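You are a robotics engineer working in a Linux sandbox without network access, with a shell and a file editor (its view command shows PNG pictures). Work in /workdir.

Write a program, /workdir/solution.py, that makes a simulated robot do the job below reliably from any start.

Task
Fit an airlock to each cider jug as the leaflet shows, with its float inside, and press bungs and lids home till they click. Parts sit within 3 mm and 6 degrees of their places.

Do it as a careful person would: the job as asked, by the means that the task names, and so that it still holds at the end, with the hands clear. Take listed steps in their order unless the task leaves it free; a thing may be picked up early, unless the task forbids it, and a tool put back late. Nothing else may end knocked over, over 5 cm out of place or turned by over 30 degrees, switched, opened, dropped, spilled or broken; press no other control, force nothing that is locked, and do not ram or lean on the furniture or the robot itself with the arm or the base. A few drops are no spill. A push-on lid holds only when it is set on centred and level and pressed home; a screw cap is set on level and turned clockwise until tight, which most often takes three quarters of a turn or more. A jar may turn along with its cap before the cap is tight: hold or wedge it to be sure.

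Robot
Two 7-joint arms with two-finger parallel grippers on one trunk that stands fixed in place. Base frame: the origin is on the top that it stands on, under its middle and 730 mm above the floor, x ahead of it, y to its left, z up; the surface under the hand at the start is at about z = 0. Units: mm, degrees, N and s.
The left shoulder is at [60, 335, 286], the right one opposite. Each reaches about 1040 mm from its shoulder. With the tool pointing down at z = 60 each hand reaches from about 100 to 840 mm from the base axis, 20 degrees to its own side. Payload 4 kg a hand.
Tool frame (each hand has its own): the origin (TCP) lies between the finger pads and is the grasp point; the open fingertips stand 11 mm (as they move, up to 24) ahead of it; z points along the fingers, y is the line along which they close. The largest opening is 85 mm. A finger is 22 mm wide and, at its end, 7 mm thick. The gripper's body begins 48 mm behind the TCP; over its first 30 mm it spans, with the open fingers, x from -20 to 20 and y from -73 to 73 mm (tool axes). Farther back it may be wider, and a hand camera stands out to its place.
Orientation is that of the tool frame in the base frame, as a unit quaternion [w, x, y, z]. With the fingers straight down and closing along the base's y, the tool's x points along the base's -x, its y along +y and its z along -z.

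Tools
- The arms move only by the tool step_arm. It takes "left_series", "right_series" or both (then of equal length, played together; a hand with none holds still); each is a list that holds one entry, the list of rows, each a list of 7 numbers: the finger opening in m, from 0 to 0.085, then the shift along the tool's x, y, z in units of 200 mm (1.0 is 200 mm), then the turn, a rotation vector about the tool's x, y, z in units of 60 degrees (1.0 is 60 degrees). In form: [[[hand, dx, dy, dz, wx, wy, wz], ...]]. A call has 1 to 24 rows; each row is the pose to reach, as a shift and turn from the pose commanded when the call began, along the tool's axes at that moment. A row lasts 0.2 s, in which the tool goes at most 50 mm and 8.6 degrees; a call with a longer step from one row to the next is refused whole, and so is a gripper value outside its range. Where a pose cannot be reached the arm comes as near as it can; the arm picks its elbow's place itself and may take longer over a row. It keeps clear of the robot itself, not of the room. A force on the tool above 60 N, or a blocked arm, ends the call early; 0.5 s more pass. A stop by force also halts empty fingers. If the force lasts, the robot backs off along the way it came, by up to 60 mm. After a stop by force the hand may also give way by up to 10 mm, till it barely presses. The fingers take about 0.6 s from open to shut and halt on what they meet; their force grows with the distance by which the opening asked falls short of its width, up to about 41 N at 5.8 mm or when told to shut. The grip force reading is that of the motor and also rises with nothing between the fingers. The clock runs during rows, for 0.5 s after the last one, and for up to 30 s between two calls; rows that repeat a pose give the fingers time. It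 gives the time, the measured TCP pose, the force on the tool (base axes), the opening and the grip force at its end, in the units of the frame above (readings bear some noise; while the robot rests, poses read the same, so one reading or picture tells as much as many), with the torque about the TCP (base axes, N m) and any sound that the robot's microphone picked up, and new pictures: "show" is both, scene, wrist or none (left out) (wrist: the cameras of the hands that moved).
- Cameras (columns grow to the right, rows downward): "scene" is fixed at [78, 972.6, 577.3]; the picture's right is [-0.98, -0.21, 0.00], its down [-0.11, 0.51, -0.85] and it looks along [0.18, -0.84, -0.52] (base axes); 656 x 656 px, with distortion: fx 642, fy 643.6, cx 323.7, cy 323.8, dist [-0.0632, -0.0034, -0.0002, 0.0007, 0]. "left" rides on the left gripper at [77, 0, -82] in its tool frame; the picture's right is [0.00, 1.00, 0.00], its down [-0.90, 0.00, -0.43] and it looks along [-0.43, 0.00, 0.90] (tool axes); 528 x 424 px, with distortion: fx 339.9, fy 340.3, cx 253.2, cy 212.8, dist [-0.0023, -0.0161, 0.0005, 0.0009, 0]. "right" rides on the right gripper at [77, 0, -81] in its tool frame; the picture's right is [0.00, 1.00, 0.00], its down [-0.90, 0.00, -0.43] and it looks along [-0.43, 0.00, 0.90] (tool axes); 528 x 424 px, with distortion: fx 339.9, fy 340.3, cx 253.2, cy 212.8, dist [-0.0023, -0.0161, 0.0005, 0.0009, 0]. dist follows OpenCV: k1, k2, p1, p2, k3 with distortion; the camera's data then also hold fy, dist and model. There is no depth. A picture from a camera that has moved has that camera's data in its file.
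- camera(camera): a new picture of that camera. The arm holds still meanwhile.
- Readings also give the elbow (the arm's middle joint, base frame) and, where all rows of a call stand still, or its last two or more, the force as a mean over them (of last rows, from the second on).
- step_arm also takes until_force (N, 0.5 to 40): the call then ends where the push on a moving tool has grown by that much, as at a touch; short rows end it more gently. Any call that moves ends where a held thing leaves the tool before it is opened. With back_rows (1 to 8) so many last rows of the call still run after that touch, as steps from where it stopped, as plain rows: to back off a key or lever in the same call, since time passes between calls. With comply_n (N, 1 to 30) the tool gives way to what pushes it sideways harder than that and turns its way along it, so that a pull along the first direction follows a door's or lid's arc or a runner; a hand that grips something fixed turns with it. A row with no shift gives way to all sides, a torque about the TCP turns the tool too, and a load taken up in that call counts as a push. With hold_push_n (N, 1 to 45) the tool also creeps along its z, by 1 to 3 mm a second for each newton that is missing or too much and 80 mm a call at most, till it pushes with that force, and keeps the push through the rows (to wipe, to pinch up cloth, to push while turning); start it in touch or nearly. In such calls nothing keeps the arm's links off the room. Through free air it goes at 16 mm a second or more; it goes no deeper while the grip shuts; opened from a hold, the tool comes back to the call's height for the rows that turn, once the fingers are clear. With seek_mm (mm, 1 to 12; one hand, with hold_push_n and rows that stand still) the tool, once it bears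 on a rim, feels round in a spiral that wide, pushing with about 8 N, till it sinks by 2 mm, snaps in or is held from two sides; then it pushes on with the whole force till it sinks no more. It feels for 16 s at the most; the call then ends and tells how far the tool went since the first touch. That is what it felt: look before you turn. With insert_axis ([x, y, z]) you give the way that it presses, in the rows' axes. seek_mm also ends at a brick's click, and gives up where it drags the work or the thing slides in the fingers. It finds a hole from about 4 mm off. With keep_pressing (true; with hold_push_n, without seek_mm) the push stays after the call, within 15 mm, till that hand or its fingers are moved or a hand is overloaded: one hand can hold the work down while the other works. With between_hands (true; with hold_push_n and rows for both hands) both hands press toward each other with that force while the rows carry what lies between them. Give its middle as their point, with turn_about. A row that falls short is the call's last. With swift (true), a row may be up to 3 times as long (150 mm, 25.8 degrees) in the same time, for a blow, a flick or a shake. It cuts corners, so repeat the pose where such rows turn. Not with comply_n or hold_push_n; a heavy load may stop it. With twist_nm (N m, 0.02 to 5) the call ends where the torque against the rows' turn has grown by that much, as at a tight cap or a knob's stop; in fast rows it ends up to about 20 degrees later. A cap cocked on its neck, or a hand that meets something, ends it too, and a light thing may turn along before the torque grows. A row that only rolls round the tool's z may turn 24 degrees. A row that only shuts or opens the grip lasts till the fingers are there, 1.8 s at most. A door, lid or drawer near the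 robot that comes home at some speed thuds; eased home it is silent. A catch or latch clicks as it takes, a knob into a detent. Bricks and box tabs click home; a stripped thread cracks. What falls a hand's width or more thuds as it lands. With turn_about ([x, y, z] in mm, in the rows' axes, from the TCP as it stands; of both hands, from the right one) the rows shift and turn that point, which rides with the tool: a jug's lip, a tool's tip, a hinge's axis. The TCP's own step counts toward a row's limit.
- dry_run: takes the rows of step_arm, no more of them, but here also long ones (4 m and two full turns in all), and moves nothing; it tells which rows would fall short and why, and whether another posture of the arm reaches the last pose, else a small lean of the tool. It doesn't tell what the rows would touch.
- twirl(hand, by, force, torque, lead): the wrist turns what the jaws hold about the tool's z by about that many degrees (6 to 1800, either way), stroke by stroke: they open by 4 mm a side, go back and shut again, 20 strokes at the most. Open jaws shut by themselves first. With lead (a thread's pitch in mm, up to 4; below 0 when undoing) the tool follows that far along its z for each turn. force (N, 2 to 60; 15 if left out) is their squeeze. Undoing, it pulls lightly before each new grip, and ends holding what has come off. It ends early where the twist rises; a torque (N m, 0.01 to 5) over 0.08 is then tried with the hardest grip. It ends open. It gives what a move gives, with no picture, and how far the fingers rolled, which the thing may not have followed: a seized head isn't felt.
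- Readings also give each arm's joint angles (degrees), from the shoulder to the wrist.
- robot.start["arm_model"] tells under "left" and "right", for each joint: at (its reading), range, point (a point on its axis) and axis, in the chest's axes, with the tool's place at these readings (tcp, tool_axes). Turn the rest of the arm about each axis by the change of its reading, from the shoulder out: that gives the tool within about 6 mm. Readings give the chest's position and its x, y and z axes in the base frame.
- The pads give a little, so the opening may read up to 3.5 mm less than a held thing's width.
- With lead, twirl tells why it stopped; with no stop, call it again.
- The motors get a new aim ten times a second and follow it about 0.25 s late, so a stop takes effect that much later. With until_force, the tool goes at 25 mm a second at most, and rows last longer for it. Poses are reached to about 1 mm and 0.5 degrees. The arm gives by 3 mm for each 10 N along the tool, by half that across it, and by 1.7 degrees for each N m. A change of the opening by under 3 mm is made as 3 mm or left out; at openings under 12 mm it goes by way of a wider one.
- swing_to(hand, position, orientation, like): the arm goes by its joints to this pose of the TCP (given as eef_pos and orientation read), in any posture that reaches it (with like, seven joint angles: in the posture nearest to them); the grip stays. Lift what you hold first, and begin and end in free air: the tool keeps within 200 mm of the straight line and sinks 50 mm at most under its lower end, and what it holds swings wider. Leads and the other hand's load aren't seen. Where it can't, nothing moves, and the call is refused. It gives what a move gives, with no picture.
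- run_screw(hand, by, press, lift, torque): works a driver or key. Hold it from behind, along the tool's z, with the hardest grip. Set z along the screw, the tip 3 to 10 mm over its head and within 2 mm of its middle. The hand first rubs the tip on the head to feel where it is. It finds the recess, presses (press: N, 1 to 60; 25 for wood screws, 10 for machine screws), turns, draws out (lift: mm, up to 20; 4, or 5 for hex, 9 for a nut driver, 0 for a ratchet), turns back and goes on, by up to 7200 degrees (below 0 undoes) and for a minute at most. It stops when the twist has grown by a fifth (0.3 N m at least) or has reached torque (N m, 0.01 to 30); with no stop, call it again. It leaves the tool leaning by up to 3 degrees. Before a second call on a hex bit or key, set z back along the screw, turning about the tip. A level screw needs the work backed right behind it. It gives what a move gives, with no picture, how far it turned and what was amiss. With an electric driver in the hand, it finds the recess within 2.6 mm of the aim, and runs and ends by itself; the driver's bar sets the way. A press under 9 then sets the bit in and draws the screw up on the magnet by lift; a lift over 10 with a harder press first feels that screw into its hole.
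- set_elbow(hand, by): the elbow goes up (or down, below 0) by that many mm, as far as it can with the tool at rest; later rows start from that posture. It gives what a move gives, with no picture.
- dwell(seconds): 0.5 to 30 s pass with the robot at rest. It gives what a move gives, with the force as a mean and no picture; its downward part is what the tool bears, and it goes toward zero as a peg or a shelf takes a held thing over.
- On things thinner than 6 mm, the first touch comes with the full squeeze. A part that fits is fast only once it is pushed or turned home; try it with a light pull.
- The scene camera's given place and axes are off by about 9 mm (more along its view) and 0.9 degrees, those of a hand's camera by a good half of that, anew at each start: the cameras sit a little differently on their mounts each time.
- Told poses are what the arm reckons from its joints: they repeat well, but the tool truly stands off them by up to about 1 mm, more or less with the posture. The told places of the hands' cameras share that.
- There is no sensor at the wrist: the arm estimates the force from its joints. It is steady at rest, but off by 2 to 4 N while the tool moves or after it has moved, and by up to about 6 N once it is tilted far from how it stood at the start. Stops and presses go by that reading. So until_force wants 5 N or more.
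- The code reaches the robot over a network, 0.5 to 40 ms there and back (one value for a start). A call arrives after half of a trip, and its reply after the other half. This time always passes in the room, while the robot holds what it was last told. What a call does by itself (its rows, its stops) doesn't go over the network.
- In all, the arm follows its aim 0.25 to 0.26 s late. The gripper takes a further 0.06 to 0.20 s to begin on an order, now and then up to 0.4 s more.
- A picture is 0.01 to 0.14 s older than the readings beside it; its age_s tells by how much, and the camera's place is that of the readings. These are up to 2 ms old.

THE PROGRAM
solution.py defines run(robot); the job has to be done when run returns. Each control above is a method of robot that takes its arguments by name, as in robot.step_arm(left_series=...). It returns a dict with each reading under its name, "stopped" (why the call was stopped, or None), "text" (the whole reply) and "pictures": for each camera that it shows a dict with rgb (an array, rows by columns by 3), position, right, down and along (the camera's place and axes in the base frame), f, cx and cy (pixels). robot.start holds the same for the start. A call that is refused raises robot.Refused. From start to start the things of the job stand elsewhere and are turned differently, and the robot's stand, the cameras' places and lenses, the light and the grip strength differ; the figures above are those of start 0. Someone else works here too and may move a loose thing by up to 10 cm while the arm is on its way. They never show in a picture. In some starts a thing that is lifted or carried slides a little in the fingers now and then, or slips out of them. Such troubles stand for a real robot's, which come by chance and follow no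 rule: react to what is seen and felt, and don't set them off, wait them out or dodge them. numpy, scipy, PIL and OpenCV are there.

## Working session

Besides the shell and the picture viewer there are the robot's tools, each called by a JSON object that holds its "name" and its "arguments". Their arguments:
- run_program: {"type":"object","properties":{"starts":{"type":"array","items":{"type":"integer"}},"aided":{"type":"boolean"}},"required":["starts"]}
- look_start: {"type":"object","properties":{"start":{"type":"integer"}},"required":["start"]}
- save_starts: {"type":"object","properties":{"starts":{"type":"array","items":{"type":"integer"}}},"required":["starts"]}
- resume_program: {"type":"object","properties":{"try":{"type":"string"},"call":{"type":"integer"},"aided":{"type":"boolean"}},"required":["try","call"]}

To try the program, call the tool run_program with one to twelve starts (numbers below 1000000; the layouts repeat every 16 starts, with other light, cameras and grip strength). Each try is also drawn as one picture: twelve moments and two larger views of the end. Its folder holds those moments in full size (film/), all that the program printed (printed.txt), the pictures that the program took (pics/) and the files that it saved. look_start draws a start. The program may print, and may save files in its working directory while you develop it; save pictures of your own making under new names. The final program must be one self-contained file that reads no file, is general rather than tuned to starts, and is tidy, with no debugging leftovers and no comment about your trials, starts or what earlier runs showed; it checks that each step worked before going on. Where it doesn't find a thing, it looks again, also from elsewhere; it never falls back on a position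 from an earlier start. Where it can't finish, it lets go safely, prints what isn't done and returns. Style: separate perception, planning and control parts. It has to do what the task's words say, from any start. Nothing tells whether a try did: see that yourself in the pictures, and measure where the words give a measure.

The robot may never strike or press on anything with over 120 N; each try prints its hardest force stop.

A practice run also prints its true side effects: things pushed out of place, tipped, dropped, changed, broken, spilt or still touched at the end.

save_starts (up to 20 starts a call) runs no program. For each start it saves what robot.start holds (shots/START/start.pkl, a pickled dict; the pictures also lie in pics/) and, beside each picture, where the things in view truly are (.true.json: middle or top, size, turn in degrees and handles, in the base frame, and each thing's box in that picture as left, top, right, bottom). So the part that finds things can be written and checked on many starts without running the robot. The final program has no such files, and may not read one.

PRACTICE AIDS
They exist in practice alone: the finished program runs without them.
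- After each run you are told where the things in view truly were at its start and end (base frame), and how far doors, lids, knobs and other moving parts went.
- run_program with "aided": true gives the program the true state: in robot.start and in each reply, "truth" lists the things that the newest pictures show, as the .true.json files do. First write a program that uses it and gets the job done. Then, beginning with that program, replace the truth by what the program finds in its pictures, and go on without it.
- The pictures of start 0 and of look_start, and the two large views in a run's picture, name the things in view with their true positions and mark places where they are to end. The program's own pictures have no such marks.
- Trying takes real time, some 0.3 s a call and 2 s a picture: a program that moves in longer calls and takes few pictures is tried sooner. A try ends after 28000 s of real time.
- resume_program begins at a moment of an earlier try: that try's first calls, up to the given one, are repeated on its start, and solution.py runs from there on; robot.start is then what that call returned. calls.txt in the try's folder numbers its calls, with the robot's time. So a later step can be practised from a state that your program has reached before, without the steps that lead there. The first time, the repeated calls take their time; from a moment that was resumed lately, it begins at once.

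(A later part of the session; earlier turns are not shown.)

```bash
cd /workdir && sed -n 1,330p dev/src/40_planning.py
```

```text
# ======================================================================================
# Planning: the arms' postures, the room that they need, and routes
# ======================================================================================

UPPER_ARM, FOREARM, WRIST = 420.8, 314.4, 309.5
FINGERS_DOWN = np.diag([-1.0, 1, -1])
JOINTS_LEAST = vec(-150, -50, -170, 14, -165, 14, -168)
JOINTS_MOST = vec(150, 110, 170, 143, 165, 114, 168)
EASE_LEAST = vec(40, 15, 10, 25, 40, 16, 20)
EASE_MOST = vec(75, 15, 10, 12, 40, 12, 20)
SWING_MARGIN = 25.0
HIGHEST_RISE = 520.0
SWING_HEIGHT = 120.0    # over any loose part, wherever it may have been put


@dataclass(frozen=True, eq=False)
class Posture:
    side: str
    joints: np.ndarray
    elbow: np.ndarray
    tool: Pose

    @classmethod
    def of(cls, side, joints):
        s = SIDES[side]
        upper = Rotation.from_euler("ZYZ", joints[:3] * vec(-s, 1, s), degrees=True).as_matrix()
        fore = upper @ rotation(joints[3] * Y)
        hand = fore @ Rotation.from_euler("ZYZ", joints[4:] * vec(s, 1, s) + vec(0, 0, 180),
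                                          degrees=True).as_matrix()
        elbow = shoulder(side) + UPPER_ARM * upper[:, 2]
        return cls(side, joints, elbow,
                   Pose(elbow + FOREARM * fore[:, 2] + WRIST * hand[:, 2], hand))

    @classmethod
    def reaching(cls, side, tool):
        """The posture with the elbow up that puts the tool there, or None."""
        s, wrist = SIDES[side], tool.p - WRIST * tool.z - shoulder(side)
        cosine = (wrist @ wrist - UPPER_ARM ** 2 - FOREARM ** 2) / (2 * UPPER_ARM * FOREARM)
        if abs(cosine) >= 1:
            return None
        bend, swing = np.arccos(cosine), np.arctan2(wrist[1], wrist[0])
        lean = (np.arctan2(length(wrist[:2]), wrist[2])
                - np.arctan2(FOREARM * np.sin(bend), UPPER_ARM + FOREARM * cosine))
        hand = Rotation.from_euler("ZY", [swing, lean + bend]).as_matrix().T @ tool.R
        joints = np.degrees([-s * swing, lean, 0, bend, s * np.arctan2(hand[1, 2], hand[0, 2]),
                             np.arccos(np.clip(hand[2, 2], -1, 1)),
                             s * np.arctan2(-hand[2, 1], hand[2, 0])])
        if np.any(joints < JOINTS_LEAST) or np.any(joints > JOINTS_MOST):
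            return None
        upper = np.sin(lean) * heading(np.degrees(swing)) + np.cos(lean) * Z
        return cls(side, joints, shoulder(side) + UPPER_ARM * upper, tool)

    @property
    def strain(self):
        """0 with all joints well within their ranges, and 0.5 for each that is at its end."""
        spare = np.minimum((self.joints - JOINTS_LEAST) / EASE_LEAST,
                           (JOINTS_MOST - self.joints) / EASE_MOST)
        return 0.5 * float(np.sum(np.maximum(0, 1 - spare) ** 2))

    @property
    def bones(self):
        """The ends of the upper arm, the forearm and the wrist."""
        wrist = self.tool.p - WRIST * self.tool.z
        return ((self.elbow + 0.6 * (shoulder(self.side) - self.elbow), self.elbow),
                (self.elbow, wrist), (wrist, self.tool.p - 220 * self.tool.z))

    def solids(self, opening):
        limbs = [cylinder(52, (-40, length(b - a) + 40)).placed(Pose(a, axes_along(b - a)))
                 for a, b in self.bones]
        return limbs + [solid.placed(self.tool) for solid in hand_solids(opening)]

    def effort(self, other):
        """What it costs to go from here to another posture."""
        return 0.0012 * float(np.abs(self.joints - other.joints).max())

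    def towards(self, other, share):
        return Posture.of(self.side, self.joints + share * (other.joints - self.joints))


def hub(posture):
    """An easy posture high over the table, with the same roll of the hand."""
    return Posture.of(posture.side, vec(0, 5, 0, 85, 0, 80, posture.joints[6]))


def parked(side):
    s = SIDES[side]
    return Posture.reaching(side, Pose(vec(230, s * 640, 430),
                                       rotation((s * 60 - 180) * Z) @ FINGERS_DOWN))


@cache
def hand_skin(opening):
    """Points all over the hand, and the margin that each one needs."""
    points = np.vstack([solid.skin(6 if solid.half.max() < 20 else 13)
                        for solid in hand_solids(opening)])
    return points, np.interp(points[:, 2] - fingertip(opening), (-110, -38, -12), (4, 2, 0.8))


def poses_along(path, spacing):
    poses = [path[0]]
    for a, b in zip(path, path[1:]):
        n = max(1, int(np.ceil(length(b.p - a.p) / spacing)))
        turn = rotvec_of(b.R @ a.R.T)
        poses += [Pose(a.p + (b.p - a.p) * k / n, rotation(turn * k / n) @ a.R)
                  for k in range(1, n + 1)]
    return poses


class Room:
    """One arm, with the solids that it carries, among the solids that it has to keep clear of."""

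    NEAR = 30.0

    def __init__(self, now, things, load=(), margin=SWING_MARGIN):
        self.now, self.side, self.things, self.load = now, now.side, list(things), list(load)
        self.margin = margin
        solids = [TABLE, *FIXTURES, *things]
        self.centres, self.turns, self.halves, self.rounded = (
            np.array(column) for column in zip(*((s.pose.p, s.pose.R, s.half, s.round) for s in solids)))
        self.tops = self.centres[:, 2] + np.sum(np.abs(self.turns[:, 2]) * self.halves, axis=1)
        self.load_skin = np.vstack([np.zeros((0, 3)), *(solid.skin(6) for solid in load)])

    def among(self, more):
        return Room(self.now, self.things + more, self.load)

    def carrying(self, load):
        return Room(self.now, self.things, load)

    def with_less_margin(self):
        return Room(self.now, self.things, self.load, self.margin / 3)

    def distances(self, points, which=slice(None)):
        local = (points - self.centres[which, None]) @ self.turns[which]
        return solid_distance(local, self.halves[which, None], self.rounded[which, None])

    def gaps(self, posture, opening):
        """For each solid, how much room is left beyond the margins (up to NEAR)."""
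        limbs = [a + np.outer(np.arange(n + 1) / n, b - a)
                 for (a, b), n in zip(posture.bones, (4, 6, 2))]
        cores = posture.tool.outer(np.outer((40, -20, -80, -150), Z))
        rough = self.distances(np.vstack([cores, *limbs]))
        gaps = np.minimum(rough[:, len(cores):].min(axis=1) - 62, self.NEAR)
        near = (rough[:, :len(cores)] - vec(62, 85, 110, 115)).min(axis=1) < self.NEAR
        skin, margins = hand_skin(round(opening))
        fine = self.distances(posture.tool.outer(np.vstack([skin, self.load_skin])), near)
        fine -= np.r_[margins, np.ones(len(self.load_skin))]
        gaps[near] = np.minimum(gaps[near], fine.min(axis=1))
        return gaps

    def crowding(self, path, opening, at=None):
        """How tight it is on straight moves through these tool poses; inf if they can't be made.

        Being close to the floor doesn't count, nor to what is stacked at the place of work.
        """
        postures = [Posture.reaching(self.side, tool) for tool in poses_along(path, 22)]
        if not all(postures) or any(np.abs(a.joints - b.joints).max() > 25
                                    for a, b in zip(postures, postures[1:])):
            return np.inf
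        least = np.inf
        for posture in postures:
            least = np.minimum(least, self.gaps(posture, opening))
            if least.min() < 0:
                return np.inf
        counts = self.tops > BOARD_Z + 3
        if at is not None:
            counts &= length(self.centres[:, :2] - at[:2]) > 10
        return (0.8 * float(np.sum(np.maximum(0, 1 - least[counts] / 11) ** 2))
                + 0.5 * max(posture.strain for posture in postures))

    def is_open(self, posture, opening):
        """Whether the arm is in free air."""
        points = np.vstack([hand_skin(round(opening))[0], self.load_skin])
        return (posture.tool.outer(points)[:, 2].min() > SWING_HEIGHT
                and self.gaps(posture, opening).min() > self.margin)

    def can_swing(self, a, b, opening):
        count = int(np.abs(a.joints - b.joints) @ vec(1, 1, 1, 1, 0.5, 0.5, 0.15) / 3) + 2
        order = sorted(np.linspace(0, 1, count + 1)[1:-1], key=lambda share: abs(share - 0.5))
        return all(self.is_open(a.towards(b, share), opening) for share in order)

    def open_above(self, posture, opening):
        """The postures in free air that lie straight above this one, or at it."""
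        for rise in (0, 20, 40, 65, 90, 115, 145, 175, 210, 250, 310):
            if rise and posture.tool.p[2] + rise > HIGHEST_RISE:
                return
            above = Posture.reaching(self.side, posture.tool.shifted(rise * Z)) if rise else posture
            if above and self.is_open(above, opening):
                yield above
            elif rise and (above is None or self.gaps(above, opening).min() < 0):
                return

    def leads_out(self, posture, opening):
        return self.is_open(posture, opening) and self.can_swing(posture, hub(posture), opening)

    def way_out(self, posture, opening):
        """The lowest posture above this one from which the arm can swing to its hub, or None."""
        return next((above for above in self.open_above(posture, opening)
                     if self.leads_out(above, opening)), None)

    def access(self, tool, opening):
        """0 if the arm can come down to this pose from its hub, else inf."""
        posture = Posture.reaching(self.side, tool)
        return 0.0 if posture and self.way_out(posture, opening) else np.inf

    def route(self, goal, opening):
        """The postures to swing through: the arm rises to the first, and sinks from the last.

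        The lowest route is taken; None if there is none.
        """
        ends = sorted(product(self.open_above(self.now, opening), self.open_above(goal, opening)),
                      key=lambda pair: pair[0].tool.p[2] + pair[1].tool.p[2])
        for a, b in ends:
            if self.can_swing(a, b, opening):
                return [a, b]
        a, b = self.way_out(self.now, opening), self.way_out(goal, opening)
        if a and b and self.can_swing(hub(a), hub(b), opening):
            return [a, hub(a), hub(b), b]
        return None


@dataclass(frozen=True, eq=False)
class Choice:
    """A posture for a step, the fingers' opening on the way there, and what speaks against it."""
    cost: float
    posture: Posture
    opening: float

    @property
    def tool(self):
        return self.posture.tool


def choices(room, tools, opening, cost=lambda tool: 0.0):
    """Those of the tool poses that the arm reaches, with the costs that are quick to tell."""
    postures = filter(None, (Posture.reaching(room.side, tool) for tool in tools))
    return [Choice(cost(p.tool) + 0.5 * p.strain + room.now.effort(p), p, opening)
            for p in postures]


def cheapest(options, *further_costs, indifference=0.08):
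    """The best option, if any; the further costs are only worked out where they can matter."""
    best, least = None, np.inf
    for option in sorted(options, key=lambda option: option.cost):
        cost = option.cost
        if cost > least - indifference:
            break
        for further_cost in further_costs:
            cost += further_cost(option) if cost < least else 0
        if cost < least:
            best, least = replace(option, cost=cost), cost
    return best


def cost_of(option):
    return option.cost if option else np.inf


def spun(frame, step=15):
    """The frame at all its turns about its own z."""
    return [frame @ Pose(ZERO, rotation(turn * Z)) for turn in np.arange(0, 360, step)]


# ======================================================================================
# Planning: where to look from
# ======================================================================================

# For each arm: where the camera stands, the spot of the table that it looks at, and its roll.
SURVEY = {
    "left": (((300, 640, 420), (330, 600), -20), ((470, 600, 500), (400, 580), -120),
             ((480, 470, 420), (360, 480), -210), ((400, 400, 540), (380, 420), -270),
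             ((480, 300, 420), (370, 320), -190), ((340, 200, 480), (380, 240), -100),
             ((460, 80, 420), (340, 120), -250)),
    "right": (((300, 220, 440), (330, 200), -30), ((460, 100, 520), (380, 100), -120),
              ((470, -40, 420), (330, -60), -200), ((300, -120, 540), (320, -100), -260),
              ((460, -240, 420), (320, -240), -170), ((360, -400, 500), (300, -370), -90),
              ((420, -560, 420), (290, -480), -250))}
UNSEEN = box((130, 800), (-800, 900), (0, 270))


def station(eye, target, roll):
    """The tool's pose that puts the camera at the eye, looking at the target."""
    return Pose(eye, axes_along(target - eye, heading(roll + 90))) @ CAMERA_MOUNT.inverse()


def survey_postures(side):
    return [Posture.reaching(side, station(vec(*eye), vec(*spot, 0), roll))
            for eye, spot, roll in SURVEY[side]]


def in_sight(points, tool, solids):
    """Which points the camera would show with the tool at this pose."""
    camera = tool @ CAMERA_MOUNT
    local = camera.inner(points)
    seen = np.all(np.abs(local[:, :2]) < local[:, 2:] * vec(0.68, 0.53), axis=1)
    rays, distance = unit(points - camera.p), length(points - camera.p)
    for solid in solids:
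        seen &= solid.entry(camera.p, rays) > distance
    return seen


def plan_looks_around(room, target, distance, tilts, opening, count):
    """Postures that show the target from different sides, in the order to go through them."""
    options = []
    for tilt, yaw in product(tilts, range(0, 360, 30)):
        eye = target + distance * leaning(tilt, yaw)
        if all(solid.entry(eye, unit(target - eye)) > distance - 25 for solid in room.things):
            options += choices(room, [station(eye, target, roll) for roll in range(0, 360, 30)],
                               opening)
    chosen, sights, last = [], [], room.now

    def sight(option):
        return (option.tool @ CAMERA_MOUNT).z

    def cost(option):
        spread = min((angle_between(sight(option), other) for other in sights), default=90)
        return option.posture.strain + 2 * last.effort(option.posture) - min(spread, 60) / 60

    for _ in range(count):
        best = cheapest([replace(option, cost=cost(option)) for option in options],
                        lambda option: 0 if room.leads_out(option.posture, opening) else np.inf)
        if best is None:
            break
        last = best.posture
        chosen.append(last)
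        sights.append(sight(best))
    return chosen


def plan_close_looks(room, hover, mouth, opening):
    """Two tool poses near the hover that show the mouth, past the fingers and their load."""
```

```bash
cd /workdir && sed -n 331,624p dev/src/40_planning.py
```

```text
    rim = mouth + ring(17, 0, spacing=7).points
    across = unit(hover.R[:, 1] * vec(1, 1, 0))
    tools = [hover.shifted(a * across + b * np.cross(across, Z) + c * Z)
             for a, b, c in product((-65, -35, 0, 35, 65), (-110, -75, -45, 0, 45, 75, 110),
                                    (0, 35, 70))]

    def sight(tool):
        return (tool @ CAMERA_MOUNT).p - mouth

    def cost(tool):
        hand = [solid.grown(2).placed(tool) for solid in (*finger_solids(opening), *room.load)]
        return (3 * (1 - in_sight(rim, tool, hand).mean()) + length(sight(tool)) / 200
                + angle_between(sight(tool), Z) / 150 + length(tool.p - hover.p) / 500)

    options = choices(room, tools, opening, cost)
    first = cheapest(options, lambda option: room.crowding([option.tool, hover], opening),
                     lambda option: room.access(option.tool, opening))
    if first is None:
        return []
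    second = cheapest([option for option in options
                       if angle_between(sight(option.tool), sight(first.tool)) > 20],
                      lambda option: room.crowding([first.tool, option.tool, hover], opening))
    return [option.tool for option in (first, second) if option]


# ======================================================================================
# Planning: grasps, and how each part gets to its jug
# ======================================================================================

@dataclass(frozen=True)
class Handling:
    """How a kind of part is taken and set in."""
    from_top: tuple     # how far the pads may reach along it, from its top
    from_foot: tuple    # and from its foot
    mouth_z: float      # the height of the opening that it goes into
    finger_z: float     # the lowest that the fingers may go there
    loose: float        # how far above its seat it rests until it is pressed home; 0 if it isn't
    play: float         # the step in which it is tried to one side when it doesn't go in
    squeeze: float      # how far under its width the fingers are sent


HANDLING = {BUNG: Handling((11.5, 18), (12,), NECK_Z, NECK_Z + 2.0, 1.0, 2.0, 6.5),
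            BODY: Handling((28, 40, 52), (26, 56), 165.0, 172.0, 0.0, 2.0, 4.0),
            FLOAT: Handling((11, 16, 22), (13, 19), 223.0, 225.0, 0.0, 2.0, 4.0),
            LID: Handling((10.5,), (10.5,), 223.0, 205.0, 1.0, 0.7, 4.0)}
LEANS = (0, 10, -10, 20, -20, 30, -30, 45, -45, 60, -60, 75, -75, 82, -82, 90, -90)
BACK_OFF = 65.0
HOVER = 25.0
RELEASE_GAP = 10.0


@dataclass(frozen=True, eq=False)
class Grasp:
    cost: float
    tool: Pose      # in the part's frame
    width: float

    @property
    def is_lengthwise(self):
        return abs(self.tool.R[2, 1]) > 0.5

    @property
    def lean(self):
        """The angle to the part's top; below 0 where the camera would hang under the hand."""
        return float(np.degrees(np.arctan2(self.tool.R[2, 0], -self.tool.R[2, 2])))


@cache
def pinches_across(shape, from_top):
    """Grasps across a part, with the hand coming from one end and leaning by up to a right angle."""
    heights = np.arange(0.25, shape.height, 0.5)
    radii = np.interp(heights, *np.array(shape.profile).T[::-1])
    end = Pose(shape.height * Z) if from_top else Pose(ZERO, rotation(180 * Y))
    reaches = HANDLING[shape].from_top if from_top else HANDLING[shape].from_foot
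    found = []
    for (rank, reach), lean in product(enumerate(reaches), LEANS):
        radius = radii[np.abs(heights - end.p[2]) < reach].max()
        tip, turn = fingertip(2 * radius), rotation(lean * Y) @ FINGERS_DOWN
        for depth in (3, 7) if lean else (7,):
            pinch = depth * -turn[2, 2] + PAD_HALF_WIDTH * abs(turn[2, 0]) - reach
            tool = end @ Pose(pinch * Z - (tip - depth) * turn[:, 2], turn)
            axis = tool.inner(np.outer(heights[radii > radius - 0.3], Z))
            contact = 0.5 * np.sum((np.abs(axis[:, 0]) < PAD_HALF_WIDTH - 1.5)
                                   & (axis[:, 2] < tip - 1.5))
            if contact >= 4:
                found.append(Grasp(0.1 * bool(lean) + 0.01 * abs(lean) + 0.15 * rank
                                   + 0.07 * max(0, 8 - contact) + 0.03 * (7 - depth),
                                   tool, 2 * radius))
    return sorted(found, key=lambda grasp: grasp.cost)


@cache
def pinches_of_ends(shape):
    """Grasps along a part; if it is too long for the hand, along its wide end, past its stem."""
    width, beside = shape.height, -2.0
    if width > WIDE_OPEN - 20:
        width, beside = 2 * shape.solids[0].half[2], shape.solids[1].half[0] + 2.5
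    tcp = vec(beside + fingertip(width), 0, shape.height - width / 2)
    return [Grasp(2.0 + abs(aside) / 20, Pose(tcp + aside * Y, axes_along(-X, Y)), width)
            for aside in (0, 5, -5)]


def backed_off(tool):
    return tool.shifted(-BACK_OFF * tool.z)


def lifted(tool, part):
    """Where the tool goes after a grasp: an upright part may stand in a hole."""
    return tool.shifted(BACK_OFF * Z) if part.pose.z[2] > 0.98 else backed_off(tool)


def plan_pick(room, part, grasp, steepest=65):
    """The best of the turns about the part at which this grasp can be made."""
    frame = Pose(part.pose.p, axes_along(part.pose.z, Z if abs(part.pose.z[2]) < 0.99 else X))
    tools = [pose @ grasp.tool for pose in spun(frame, 15 if abs(frame.z[2]) > 0.5 else 7.5)]
    if grasp.is_lengthwise:
        tools += [tool @ Pose(ZERO, rotation(180 * Z)) for tool in tools]
    tools = [tool for tool in tools if angle_between(tool.z, -Z) <= steepest]
    options = choices(room, tools, grasp.width + 18,
                      lambda tool: 0.8 * (angle_between(tool.z, -Z) / steepest) ** 2)
    options += [replace(option, cost=option.cost + 0.2, opening=grasp.width + 8)
                for option in options]
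    around, loaded = room.among(part.solids), room.carrying(held_solids(part.model, grasp))
    return cheapest(
        options,
        lambda o: around.crowding([o.tool, backed_off(o.tool)], o.opening),
        lambda o: 0.3 * room.crowding([o.tool, lifted(o.tool, part)], grasp.width),
        lambda o: around.access(backed_off(o.tool), o.opening),
        lambda o: loaded.access(lifted(o.tool, part), grasp.width))


def held_solids(shape, grasp):
    return Thing(shape, grasp.tool.inverse()).solids


def release_height(shape, grasp):
    """How low the part's foot can be brought in its seat while it is held like this."""
    pads = np.array([(x, 0, fingertip(grasp.width) - back)
                     for x in (-PAD_HALF_WIDTH, PAD_HALF_WIDTH) for back in (0, 20)])
    handling = HANDLING[shape]
    return max(SEAT_Z[shape] + handling.loose,
               handling.finger_z - grasp.tool.outer(pads)[:, 2].min())


def hover_over(release, shape, grasp):
    """The tool's pose that holds the part a little above the mouth of its seat."""
    return release.shifted((HANDLING[shape].mouth_z + HOVER - release_height(shape, grasp)) * Z)


def plan_place(room, seat, grasp):
    """The best of the turns about a seat at which the part can be let go there."""
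    shape = seat.model
    foot_z = release_height(shape, grasp)
    if foot_z > HANDLING[shape].mouth_z - 3 or grasp.is_lengthwise or not -40 < grasp.lean < 100:
        return None
    frame = Pose(vec(*seat.pose.p[:2], foot_z), seat.pose.R)
    options = choices(room, [pose @ grasp.tool for pose in spun(frame)], grasp.width + RELEASE_GAP)
    loaded = room.carrying(held_solids(shape, grasp))
    return cheapest(
        options,
        lambda o: room.crowding([o.tool, o.tool.shifted(BACK_OFF * Z)], o.opening, at=frame.p),
        lambda o: loaded.access(hover_over(o.tool, shape, grasp), grasp.width))


@dataclass(frozen=True, eq=False)
class Errand:
    """A part to fetch: with which arm and grasp, and for which jug."""
    cost: float
    part: Thing
    side: str
    grasp: Grasp
    jug: int


class Errands:
    """The ways in which the parts of one shape can get to the open jugs.

    room_for(side, part) gives an arm's room, without that part.
    """

    def __init__(self, world, shape, room_for):
        self.shape, self.parts, self.jugs = shape, world.loose_parts(shape), world.open_jugs(shape)
        room = cache(room_for)
        self.pick = cache(lambda side, part, grasp: plan_pick(room(side, part), part, grasp))
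        self.place = cache(lambda side, jug, grasp: plan_place(room(side, None),
                                                               world.seated(shape, jug), grasp))

    def best(self, part, jug, grasps, extra, *costs):
        return cheapest([Errand(grasp.cost + extra, part, side, grasp, jug)
                         for grasp, side in product(grasps, SIDES)],
                        *costs, lambda e: cost_of(self.pick(e.side, e.part, e.grasp)),
                        indifference=0.15)

    def direct(self, part, jug):
        """The hand that picks the part up sets it in."""
        return self.best(part, jug, pinches_across(self.shape, True), 0,
                         lambda e: cost_of(self.place(e.side, e.jug, e.grasp)))

    def roundabout(self, part, jug):
        """The part is taken as it can be, to be handed over or laid in the open."""
        by_foot = [*pinches_across(self.shape, False), *pinches_of_ends(self.shape)]
        return min(self.best(part, jug, by_foot, 5 + (jug == 0)),
                   self.best(part, jug, pinches_across(self.shape, True), 7), key=cost_of)

    def is_handy(self, part):
        return any(self.direct(part, jug) for jug in self.jugs)

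    def first(self):
        """The next errand, chosen so that the other parts are left jugs that suit them."""
        table = {pair: self.direct(*pair) or self.roundabout(*pair)
                 for pair in product(self.parts, self.jugs)}
        rounds = [[table[pair] for pair in zip(self.parts, order)]
                  for order in permutations(self.jugs)]
        easiest = min(rounds, key=lambda errands: sum(min(cost_of(e), 50) for e in errands))
        return min(easiest, key=cost_of)


def placing_grasps(room, seats):
    """The best few grasps with which this arm could set a part into one of the seats."""
    return [grasp for grasp in pinches_across(seats[0].model, True)[:12]
            if any(plan_place(room, seat, grasp) for seat in seats)]


def plan_taking(room, part, grasps):
    """The first of the grasps with which a part can be taken from the other hand, and the pick."""
    picks = ((grasp, plan_pick(room, part, grasp, steepest=120)) for grasp in grasps)
    return next(((grasp, pick) for grasp, pick in picks if pick), None)


def plan_offer(room, held, opening, taker_room, grasps):
    """Where to hold a part out so that the other hand can take it with one of the grasps."""
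    top = held.pose.outer((held.model.height + 10) * Z)
    if not grasps or clearance(top, hand_solids(opening)) < 8:
        return None
    s = SIDES[room.side]
    frames = [Pose(vec(380, y, 400), axes_along(leaning(tilt, yaw)))
              for y, tilt, yaw in product((0, 120 * s), (90, 50), (-90 * s, -115 * s))]
    tools = [pose @ held.pose.inverse() for frame in frames for pose in spun(frame, 30)]

    def taking_cost(option):
        taking = plan_taking(taker_room.among(option.posture.solids(opening)),
                             Thing(held.model, option.tool @ held.pose), grasps)
        return max(0.0, taking[0].cost + taking[1].cost - 1.5) if taking else np.inf

    return cheapest(choices(room, tools, opening),
                    lambda o: 0 if room.leads_out(o.posture, opening) else np.inf,
                    lambda o: room.crowding([o.tool, backed_off(o.tool)], opening), taking_cost)


def plan_press(room, seat):
    """The shut fingertips, straight down on the top of a part in its seat."""
    top = Pose(seat.pose.outer(seat.model.height * Z))
    tips = [Pose(ZERO, rotation(lean * Y) @ FINGERS_DOWN)
            @ Pose(-vec(-np.sign(lean) * PAD_HALF_WIDTH, 0, fingertip(0))) for lean in (0, 8, -8)]
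    return cheapest(
        choices(room, [pose @ tip for pose, tip in product(spun(top), tips)], 0.0,
                lambda tool: angle_between(tool.z, -Z) / 8),
        lambda o: room.crowding([o.tool.shifted(2 * Z), o.tool.shifted(40 * Z)], 0.0, at=top.p),
        lambda o: 0 if Posture.reaching(room.side, o.tool.shifted(-15 * Z)) else 2,
        lambda o: room.access(o.tool.shifted(HOVER * Z), 0.0))


def plan_set_down(room, held, opening, spots, is_handy):
    """The best of these spots, with the part just above it and tilted as it will come to rest.

    It is turned so that is_handy(part) holds, if that can be.
    """
    def awkwardness(turn):
        tilt = angle_between(turn @ held.pose.z, Z)
        return angle_between(turn[:, 2], -Z) / 120 + min(
            min(abs(tilt - rest) / 15, 2) + rest / 180 for rest in RESTING_TILTS[held.model])

    turns = [FINGERS_DOWN @ rotation(lean * Y) for lean in range(-60, 61, 2)]
    opened, empty = min(opening + RELEASE_GAP, WIDE_OPEN), room.carrying([])
    skin = np.vstack([hand_skin(round(opening))[0], room.load_skin])
    free = clearance(spots + 5 * Z, [*FIXTURES, *room.things])
    costs = np.maximum(0, 140 - free) / 40 + length(spots - vec(350, 0, 0)) / 700

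    def best_spot(yaw):
        options = []
        for i, turn in product(np.argsort(costs)[:50], (min(turns, key=awkwardness), FINGERS_DOWN)):
            tool = Pose(spots[i] + (1.5 - (skin @ turn[2]).min()) * Z, rotation(yaw * Z) @ turn)
            options += choices(room, [tool], opened, lambda tool: costs[i] + awkwardness(turn))
        return cheapest(options, lambda o: empty.crowding([o.tool, backed_off(o.tool)], opened),
                        lambda o: room.access(backed_off(o.tool), opening))

    return cheapest(filter(None, map(best_spot, range(0, 360, 45))),
                    lambda o: 0 if is_handy(Thing(held.model, o.tool @ held.pose)) else 2)


def search_pattern(step):
    """Offsets to try in turn: none, then a ring one step out, then one two steps out."""
    return [ZERO] + [radius * step * heading(yaw) for radius, yaws in (
        (1, (0, 180, 90, 270)), (1.5, (45, 225, 135, 315)), (2.2, (0, 180, 90, 270))) for yaw in yaws]
```

```bash
cd /workdir && cat dev/src/50_control.py
```

```text
# ======================================================================================
# Control: one arm
# ======================================================================================

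MOST_ROWS = 24
ROW_TURN = 7.0
STIFFNESS = 3.3     # N for each mm that the tool is sent into something
HARDEST_PRESS = 52.0


class Setback(Exception):
    """A step that didn't work. Its place, if any, is where things may have changed."""

    def __init__(self, reason, place=None):
        super().__init__(reason)
        self.place = place


class NoWay(Setback):
    """A pose to which no clear way was found."""


class Arm:
    def __init__(self, robot, side):
        self.robot, self.side = robot, side
        self.mount = CAMERA_MOUNT
        self.aim = WIDE_OPEN    # the opening asked for
        self.held = None        # a part, in the tool's frame
        self.clicks = 0
        self.read(robot.start)

    def read(self, reply):
        w, x, y, z = reply[f"{self.side}_orientation"]
        self.tool = Pose(vec(*reply[f"{self.side}_eef_pos"]),
                         Rotation.from_quat([x, y, z, w]).as_matrix())
        joints = vec(*reply[f"{self.side}_joint angles"])
        self.posture = replace(Posture.of(self.side, joints), tool=self.tool)
        self.force = vec(*reply[f"{self.side}_ft_force"])
        self.opening = min(reply[f"{self.side}_gripper_width"], WIDE_OPEN + 0.5)
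        self.grip_force = reply[f"{self.side}_finger_force"]
        self.clicks += any(sound in str(reply.get("heard")) for sound in ("snap", "click"))
        return reply

    @property
    def load(self):
        return self.held.solids if self.held else []

    @property
    def grasp(self):
        return Grasp(0.0, self.held.pose.inverse(), self.aim + HANDLING[self.held.model].squeeze)

    @property
    def solids(self):
        return self.posture.solids(self.opening) + [s.placed(self.tool) for s in self.load]

    def play(self, shift=ZERO, turn=ZERO, rows=1, **options):
        """One call: a shift and a turn, given in the base's axes, spread over so many rows."""
        whole = np.r_[shift @ self.tool.R / 200, turn @ self.tool.R / 60]
        series = [[float(v) for v in (self.aim / 1000, *whole * k / rows)] for k in range(1, rows + 1)]
        try:
            return self.read(self.robot.step_arm(**{f"{self.side}_series": [series]}, **options))
        except self.robot.Refused as refusal:
            raise Setback(f"a move was refused: {refusal}") from refusal

    def move(self, goal, pace=25.0, touch=None):
        """Go straight to a pose, by so many mm a row. True if a touch of this force ended it."""
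        options = {"until_force": touch} if touch else {}
        while True:
            shift, turn = goal.p - self.tool.p, rotvec_of(goal.R @ self.tool.R.T)
            rows = max(1, int(np.ceil(max(length(shift) / pace, length(turn) / ROW_TURN))))
            share = min(1.0, MOST_ROWS / rows)
            aim = self.tool.p + share * shift
            stopped = self.play(share * shift, share * turn, min(rows, MOST_ROWS), **options)["stopped"]
            if stopped and touch and "force" in stopped:
                return True
            if stopped or length(self.tool.p - aim) > 6:
                raise Setback(f"the {self.side} arm didn't get there: {stopped}", self.tool.p)
            if share == 1:
                return False

    def approach(self, goal, touch=9.0):
        """Go to a pose with care; the last bit takes out the error of the way there."""
        before = goal.shifted(7 * unit(self.tool.p - goal.p))
        return self.move(before, 5, touch) or self.move(goal, 2, touch)

    def swing(self, goal):
        """Go by the joints, in legs short enough that the arm keeps to the planned way."""
        start = self.posture
        legs = int(np.max(np.abs(goal.joints - start.joints) / vec(*[50] * 6, 130))) + 1
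        for leg in range(1, legs + 1):
            posture = start.towards(goal, leg / legs) if leg < legs else goal
            x, y, z, w = Rotation.from_matrix(posture.tool.R).as_quat().tolist()
            try:
                reply = self.read(self.robot.swing_to(
                    hand=self.side, position=posture.tool.p.tolist(), orientation=[w, x, y, z],
                    like=posture.joints.tolist()))
            except self.robot.Refused:
                self.move(posture.tool)
                continue
            if reply["stopped"]:
                raise Setback(f"the {self.side} arm was stopped: {reply['stopped']}", self.tool.p)

    def follow(self, route, goal):
        if route[0] is not self.posture:
            self.move(route[0].tool)
        for posture in route[1:]:
            self.swing(posture)
        if route[-1] is not goal:
            self.move(goal.tool)

    def set_opening(self, opening):
        opening = float(np.clip(opening, 0, WIDE_OPEN))
        if abs(opening - self.aim) > 1:
            self.aim = opening
            self.play(rows=2)

    def take(self, shape, grasp):
        self.set_opening(grasp.width - HANDLING[shape].squeeze)
        self.held = Thing(shape, grasp.tool.inverse())

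    def let_go(self):
        self.set_opening(self.grasp.width + RELEASE_GAP)
        self.held = None

    def look(self):
        picture = self.play(show="wrist")["pictures"][self.side]
        return View(picture, self.tool.p, self.opening, self.mount, self.load)

    def press(self, top):
        """Push down from this pose, harder and harder, until a click. True if there was one."""
        clicks, rest = self.clicks, self.force[2]
        if not self.move(top.shifted(-4 * Z), 1.2, touch=6):
            raise Setback("there was nothing to press", top.p)
        for _ in range(12):
            missing = HARDEST_PRESS - (self.force[2] - rest)
            if self.clicks > clicks or missing < 3 or self.tool.p[2] < top.p[2] - 6:
                break
            if self.play(-min(2.2, missing / STIFFNESS) * Z, rows=3)["stopped"]:
                break
        self.play((HOVER + max(0.0, self.force[2] - rest) / STIFFNESS) * Z, rows=8)
        return self.clicks > clicks


# ======================================================================================
# Control: both arms at work
# ======================================================================================

class Worker:
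    """The skills that the job is made of. Each checks its result, or raises a Setback."""

    def __init__(self, robot):
        self.arms = {side: Arm(robot, side) for side in SIDES}
        self.world = World()
        self.unpressed = []     # (shape, jug)
        self.bound_for = None   # the jug that the part in hand is for

    @property
    def holder(self):
        return next((arm for arm in self.arms.values() if arm.held), None)

    def room(self, side, but=None):
        """An arm's room, once the other arm is out of the way (unless that holds something)."""
        other = self.arms[OTHER[side]]
        return self.room_among(self.arms[side], but, other.solids if other.held
                               else parked(other.side).solids(WIDE_OPEN))

    def room_among(self, arm, but, solids):
        unseen = [] if self.world.is_known else [UNSEEN]
        return Room(arm.posture, self.world.solids(but) + unseen + solids, arm.load)

    def go(self, arm, tool):
        other = self.arms[OTHER[arm.side]]
        if not other.held:
            self.park(other)
        self.travel(arm, tool)

    def park(self, arm):
        if length(arm.tool.p - parked(arm.side).tool.p) > 10:
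            self.travel(arm, parked(arm.side).tool)

    def travel(self, arm, tool):
        """Straight there if that is near and clear; else up, over and down."""
        goal = Posture.reaching(arm.side, tool)
        for _ in range(3 if goal else 0):
            room = self.room_among(arm, None, self.arms[OTHER[arm.side]].solids)
            near = (length(tool.p - arm.tool.p) < 130
                    and np.abs(goal.joints - arm.posture.joints).max() < 30)
            if near and room.crowding([arm.tool, tool], arm.opening) < 0.4:
                arm.move(tool)
                return
            route = room.route(goal, arm.opening) or room.with_less_margin().route(goal, arm.opening)
            if route:
                arm.follow(route, goal)
                return
            if any(room.open_above(arm.posture, arm.opening)):
                break
            arm.move(arm.tool.shifted(20 * (Z - arm.tool.z)), touch=12)
        raise NoWay(f"the {arm.side} arm has no way to {tool.p.round()}")

    def views_from(self, arm, postures):
        views = []
        for posture in postures:
            with suppress(NoWay):
                self.go(arm, posture.tool)
                views.append(arm.look())
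        return views

    def survey(self):
        """Look over the whole table with both hands, and learn how their cameras sit."""
        everything = []
        for arm in reversed(self.arms.values()):
            views = self.views_from(arm, survey_postures(arm.side))
            arm.mount = calibrate(views)
            for view in views:
                view.mount = arm.mount
            everything += views
        self.world.update(everything)

    def look_at(self, point, distance, tilts, count):
        """Views of a point from several sides, by the hand that can take them best."""
        arms = [self.holder] if self.holder else self.arms.values()
        plans = {arm: plan_looks_around(self.room(arm.side), point, distance, tilts, arm.opening,
                                        count) for arm in arms}
        arm = max(plans, key=lambda arm: (len(plans[arm]), -length(arm.tool.p - point)))
        return self.views_from(arm, plans[arm])

    def look_around(self, place, close=False):
        """Take in what is now at a place of the table."""
        distance, tilts, half = (240, (25, 50), 110) if close else (380, (0, 20, 35), 240)
        world, holder = self.world, self.holder
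        height = floor_height(place, solids_of([*world.props.values(), *world.fitted_parts()]))
        views = self.look_at(vec(*place[:2], height + 20), distance, tilts, 4)
        if len(views) >= 2:
            world.update(views, place[0] + vec(-half, half), place[1] + vec(-half, half),
                         holder and holder.held.model)
        if close:
            world.note_inspected(place)

    def is_seated(self, shape, jug):
        """Look into a seat; a float shows only from nearly straight above."""
        top = self.world.seated(shape, jug).pose.outer(shape.height * Z)
        views = self.look_at(top, 190, (10,) if shape is FLOAT else (15, 30), 2)
        return bool(views and self.world.find_seated(shape, jug, views))

    def check_hold(self, arm, views):
        """Measure how the part lies in the fingers."""
        name = arm.held.model.name
        if arm.grip_force < 6:
            arm.let_go()
            raise Setback(f"the {name} isn't in the hand", arm.tool.p)
        seen = find_in_hand(arm.held, views)
        if seen is None:
            self.set_down(arm)
            raise Setback(f"the {name} lay askew in the hand", arm.tool.p)
        arm.held = seen

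    def grip(self, arm, part, grasp, pick, slack, screens):
        """Go to a part, look once more at how it lies, and close the fingers on it."""
        arm.set_opening(pick.opening)
        self.go(arm, backed_off(pick.tool))
        seen = refit(part, [arm.look()], slack, screens)
        if seen is None:
            raise Setback(f"the {part.model.name} isn't where it was", part.middle)
        tool = pick.tool.turned(turn_onto(part.pose.z, seen.pose.z), part.middle)
        tool = tool.shifted(seen.middle - part.middle)
        if arm.approach(tool) and length(arm.tool.p - tool.p) > 2.5:
            arm.move(backed_off(tool), 10)
            raise Setback(f"the hand met something on its way to the {part.model.name}", part.middle)
        arm.take(part.model, grasp)

    def fetch(self, shape):
        errands = Errands(self.world, shape, self.room)
        errand = errands.first()
        if errand is None:
            raise Setback(f"no {shape.name} can be taken", errands.parts[0].middle)
        arm, part = self.arms[errand.side], errand.part
        pick = errands.pick(arm.side, part, errand.grasp)
        tilt = 0.0 if abs(part.pose.z[2]) > 0.999 else 1.5
        self.grip(arm, part, errand.grasp, pick, (2.5, 2.5, 0.3, tilt, tilt, 3),
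                  self.world.solids(but=part))
        self.world.loose.remove(part)
        self.bound_for = errand.jug
        arm.move(lifted(arm.tool, part), 8)
        self.check_hold(arm, [arm.look()])

    def deliver(self, arm):
        """Set the held part in; where the grasp doesn't allow it, arrange for another one."""
        shape, room = arm.held.model, self.room(arm.side).carrying([])
        jugs = sorted(self.world.open_jugs(shape), key=lambda jug: jug != self.bound_for)
        for jug in jugs:
            place = plan_place(room, self.world.seated(shape, jug), arm.grasp)
            if place:
                self.set_in(arm, jug, place.tool)
                return
        taker = self.arms[OTHER[arm.side]]
        taker_room = self.room_among(taker, None, [])
        grasps = placing_grasps(taker_room, [self.world.seated(shape, jug) for jug in jugs])
        offer = plan_offer(room.carrying(arm.load), arm.held, arm.opening, taker_room, grasps)
        if offer:
            self.hand_over(arm, offer.tool, taker, grasps)
        else:
            self.set_down(arm)

    def hand_over(self, giver, offer, taker, grasps):
        self.go(giver, offer)
        self.check_hold(giver, [giver.look()])
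        part = Thing(giver.held.model, giver.tool @ giver.held.pose)
        giver_solids = giver.posture.solids(giver.opening)
        taking = plan_taking(self.room_among(taker, None, giver_solids), part, grasps)
        try:
            if taking is None:
                raise Setback("the other hand can't reach the part")
            self.grip(taker, part, *taking, (2, 2, 2, 1.5, 1.5, 1.5), giver_solids)
            if taker.grip_force < 6:
                taker.let_go()
                taker.move(backed_off(taker.tool), 10)
                raise Setback("the other hand didn't get hold of the part")
        except Setback:
            if giver.grip_force >= 6:
                self.set_down(giver)
            raise
        giver.let_go()
        giver.move(backed_off(giver.tool), 8)
        self.check_hold(taker, [taker.look()])

    def set_down(self, arm):
        """Lay the held part on a free spot of the table."""
        afterwards = Errands(self.world, arm.held.model, lambda side, part: Room(
            parked(side), self.world.solids() + parked(OTHER[side]).solids(WIDE_OPEN)))
        spot = plan_set_down(self.room(arm.side), arm.held, arm.opening,
                             self.world.table_spots(), afterwards.is_handy)
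        if spot is None:
            raise Setback("there is no free spot on the table")
        self.go(arm, backed_off(spot.tool))
        arm.approach(spot.tool)
        if not arm.move(spot.tool.shifted(-7 * Z), 1.0, touch=6):
            arm.move(backed_off(spot.tool), 10)
            raise Setback("the table wasn't felt", spot.tool.p)
        arm.move(arm.tool.shifted(1.5 * Z))
        part = Thing(arm.held.model, arm.tool @ arm.held.pose)
        arm.let_go()
        arm.move(backed_off(arm.tool), 10)
        self.world.loose.append(part)

    def close_looks(self, arm, hover, point):
        tools = plan_close_looks(self.room(arm.side), hover, point, arm.opening)
        views = []
        for tool in tools or [hover]:
            if views:
                arm.move(tool)
            else:
                self.go(arm, tool)
            views.append(arm.look())
        return views

    def set_in(self, arm, jug, release):
        shape = arm.held.model
        handling, nominal = HANDLING[shape], self.world.seated(shape, jug).pose.p
        mouth = vec(*nominal[:2], handling.mouth_z)
        hover = hover_over(release, shape, arm.grasp)
        views = self.close_looks(arm, hover, mouth)
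        self.check_hold(arm, views)
        seat = self.world.find_seat(shape, jug, views)
        if seat is None:
            seat = self.world.find_seat(shape, jug, self.look_at(mouth, 220, (15, 30), 2))
            if seat is None:
                raise Setback("the jug isn't where it was", nominal)
            self.go(arm, hover)
            self.check_hold(arm, [arm.look()])
        clicks = arm.clicks
        self.lower(arm, release, seat)
        arm.let_go()
        arm.move(arm.tool.shifted(BACK_OFF * Z), 8)
        if not self.is_seated(shape, jug):
            raise Setback(f"the {shape.name} isn't in its seat", nominal)
        self.note_fitted(shape, jug, clicked=arm.clicks > clicks)

    def note_fitted(self, shape, jug, clicked=False):
        self.world.fitted.append((shape, jug))
        if HANDLING[shape].loose and not clicked:
            self.unpressed.append((shape, jug))

    def lower(self, arm, release, seat):
        """Bring the held part down into its seat, trying to the sides where it lands on a rim."""
        shape = arm.held.model
        handling = HANDLING[shape]
        upright = turn_onto((release @ arm.held.pose).z, Z) @ release.R
        home = Pose(seat - upright @ arm.held.pose.p, upright)
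        mouth = handling.mouth_z - SEAT_Z[shape]
        deepest = release_height(shape, arm.grasp) - SEAT_Z[shape]
        aim = deepest - 1.5 * (deepest <= handling.loose)
        arm.move(home.shifted((mouth + HOVER) * Z))
        for offset in search_pattern(handling.play):
            if arm.approach(home.shifted(offset + (mouth + 3) * Z)):
                break
            arm.move(home.shifted(offset + aim * Z), 0.6 if shape is LID else 1.5, touch=6)
            height = arm.tool.p[2] - home.p[2]
            if deepest + 2 < height < mouth - 4 and shape is not FLOAT:
                arm.move(home.shifted(offset + aim * Z), 1.5, touch=16)
                height = arm.tool.p[2] - home.p[2]
            if height < deepest + 2.5:
                return
            arm.move(home.shifted(offset + (mouth + 10) * Z), 5)
        arm.move(home.shifted((mouth + HOVER) * Z), 8)
        raise Setback(f"the {shape.name} didn't go in")

    def press_home(self, shape, jug):
        seat = self.world.seated(shape, jug)
        press = min((plan_press(self.room(side), seat) for side in SIDES), key=cost_of)
        if press is None:
            raise Setback(f"no hand can press the {shape.name}")
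        arm = self.arms[press.posture.side]
        arm.set_opening(0)
        self.go(arm, press.tool.shifted(HOVER * Z))
        arm.move(press.tool.shifted(6 * Z), 5, touch=9)
        if not arm.press(press.tool):
            raise Setback(f"the {shape.name} didn't click", seat.pose.p)
        self.unpressed.remove((shape, jug))
```

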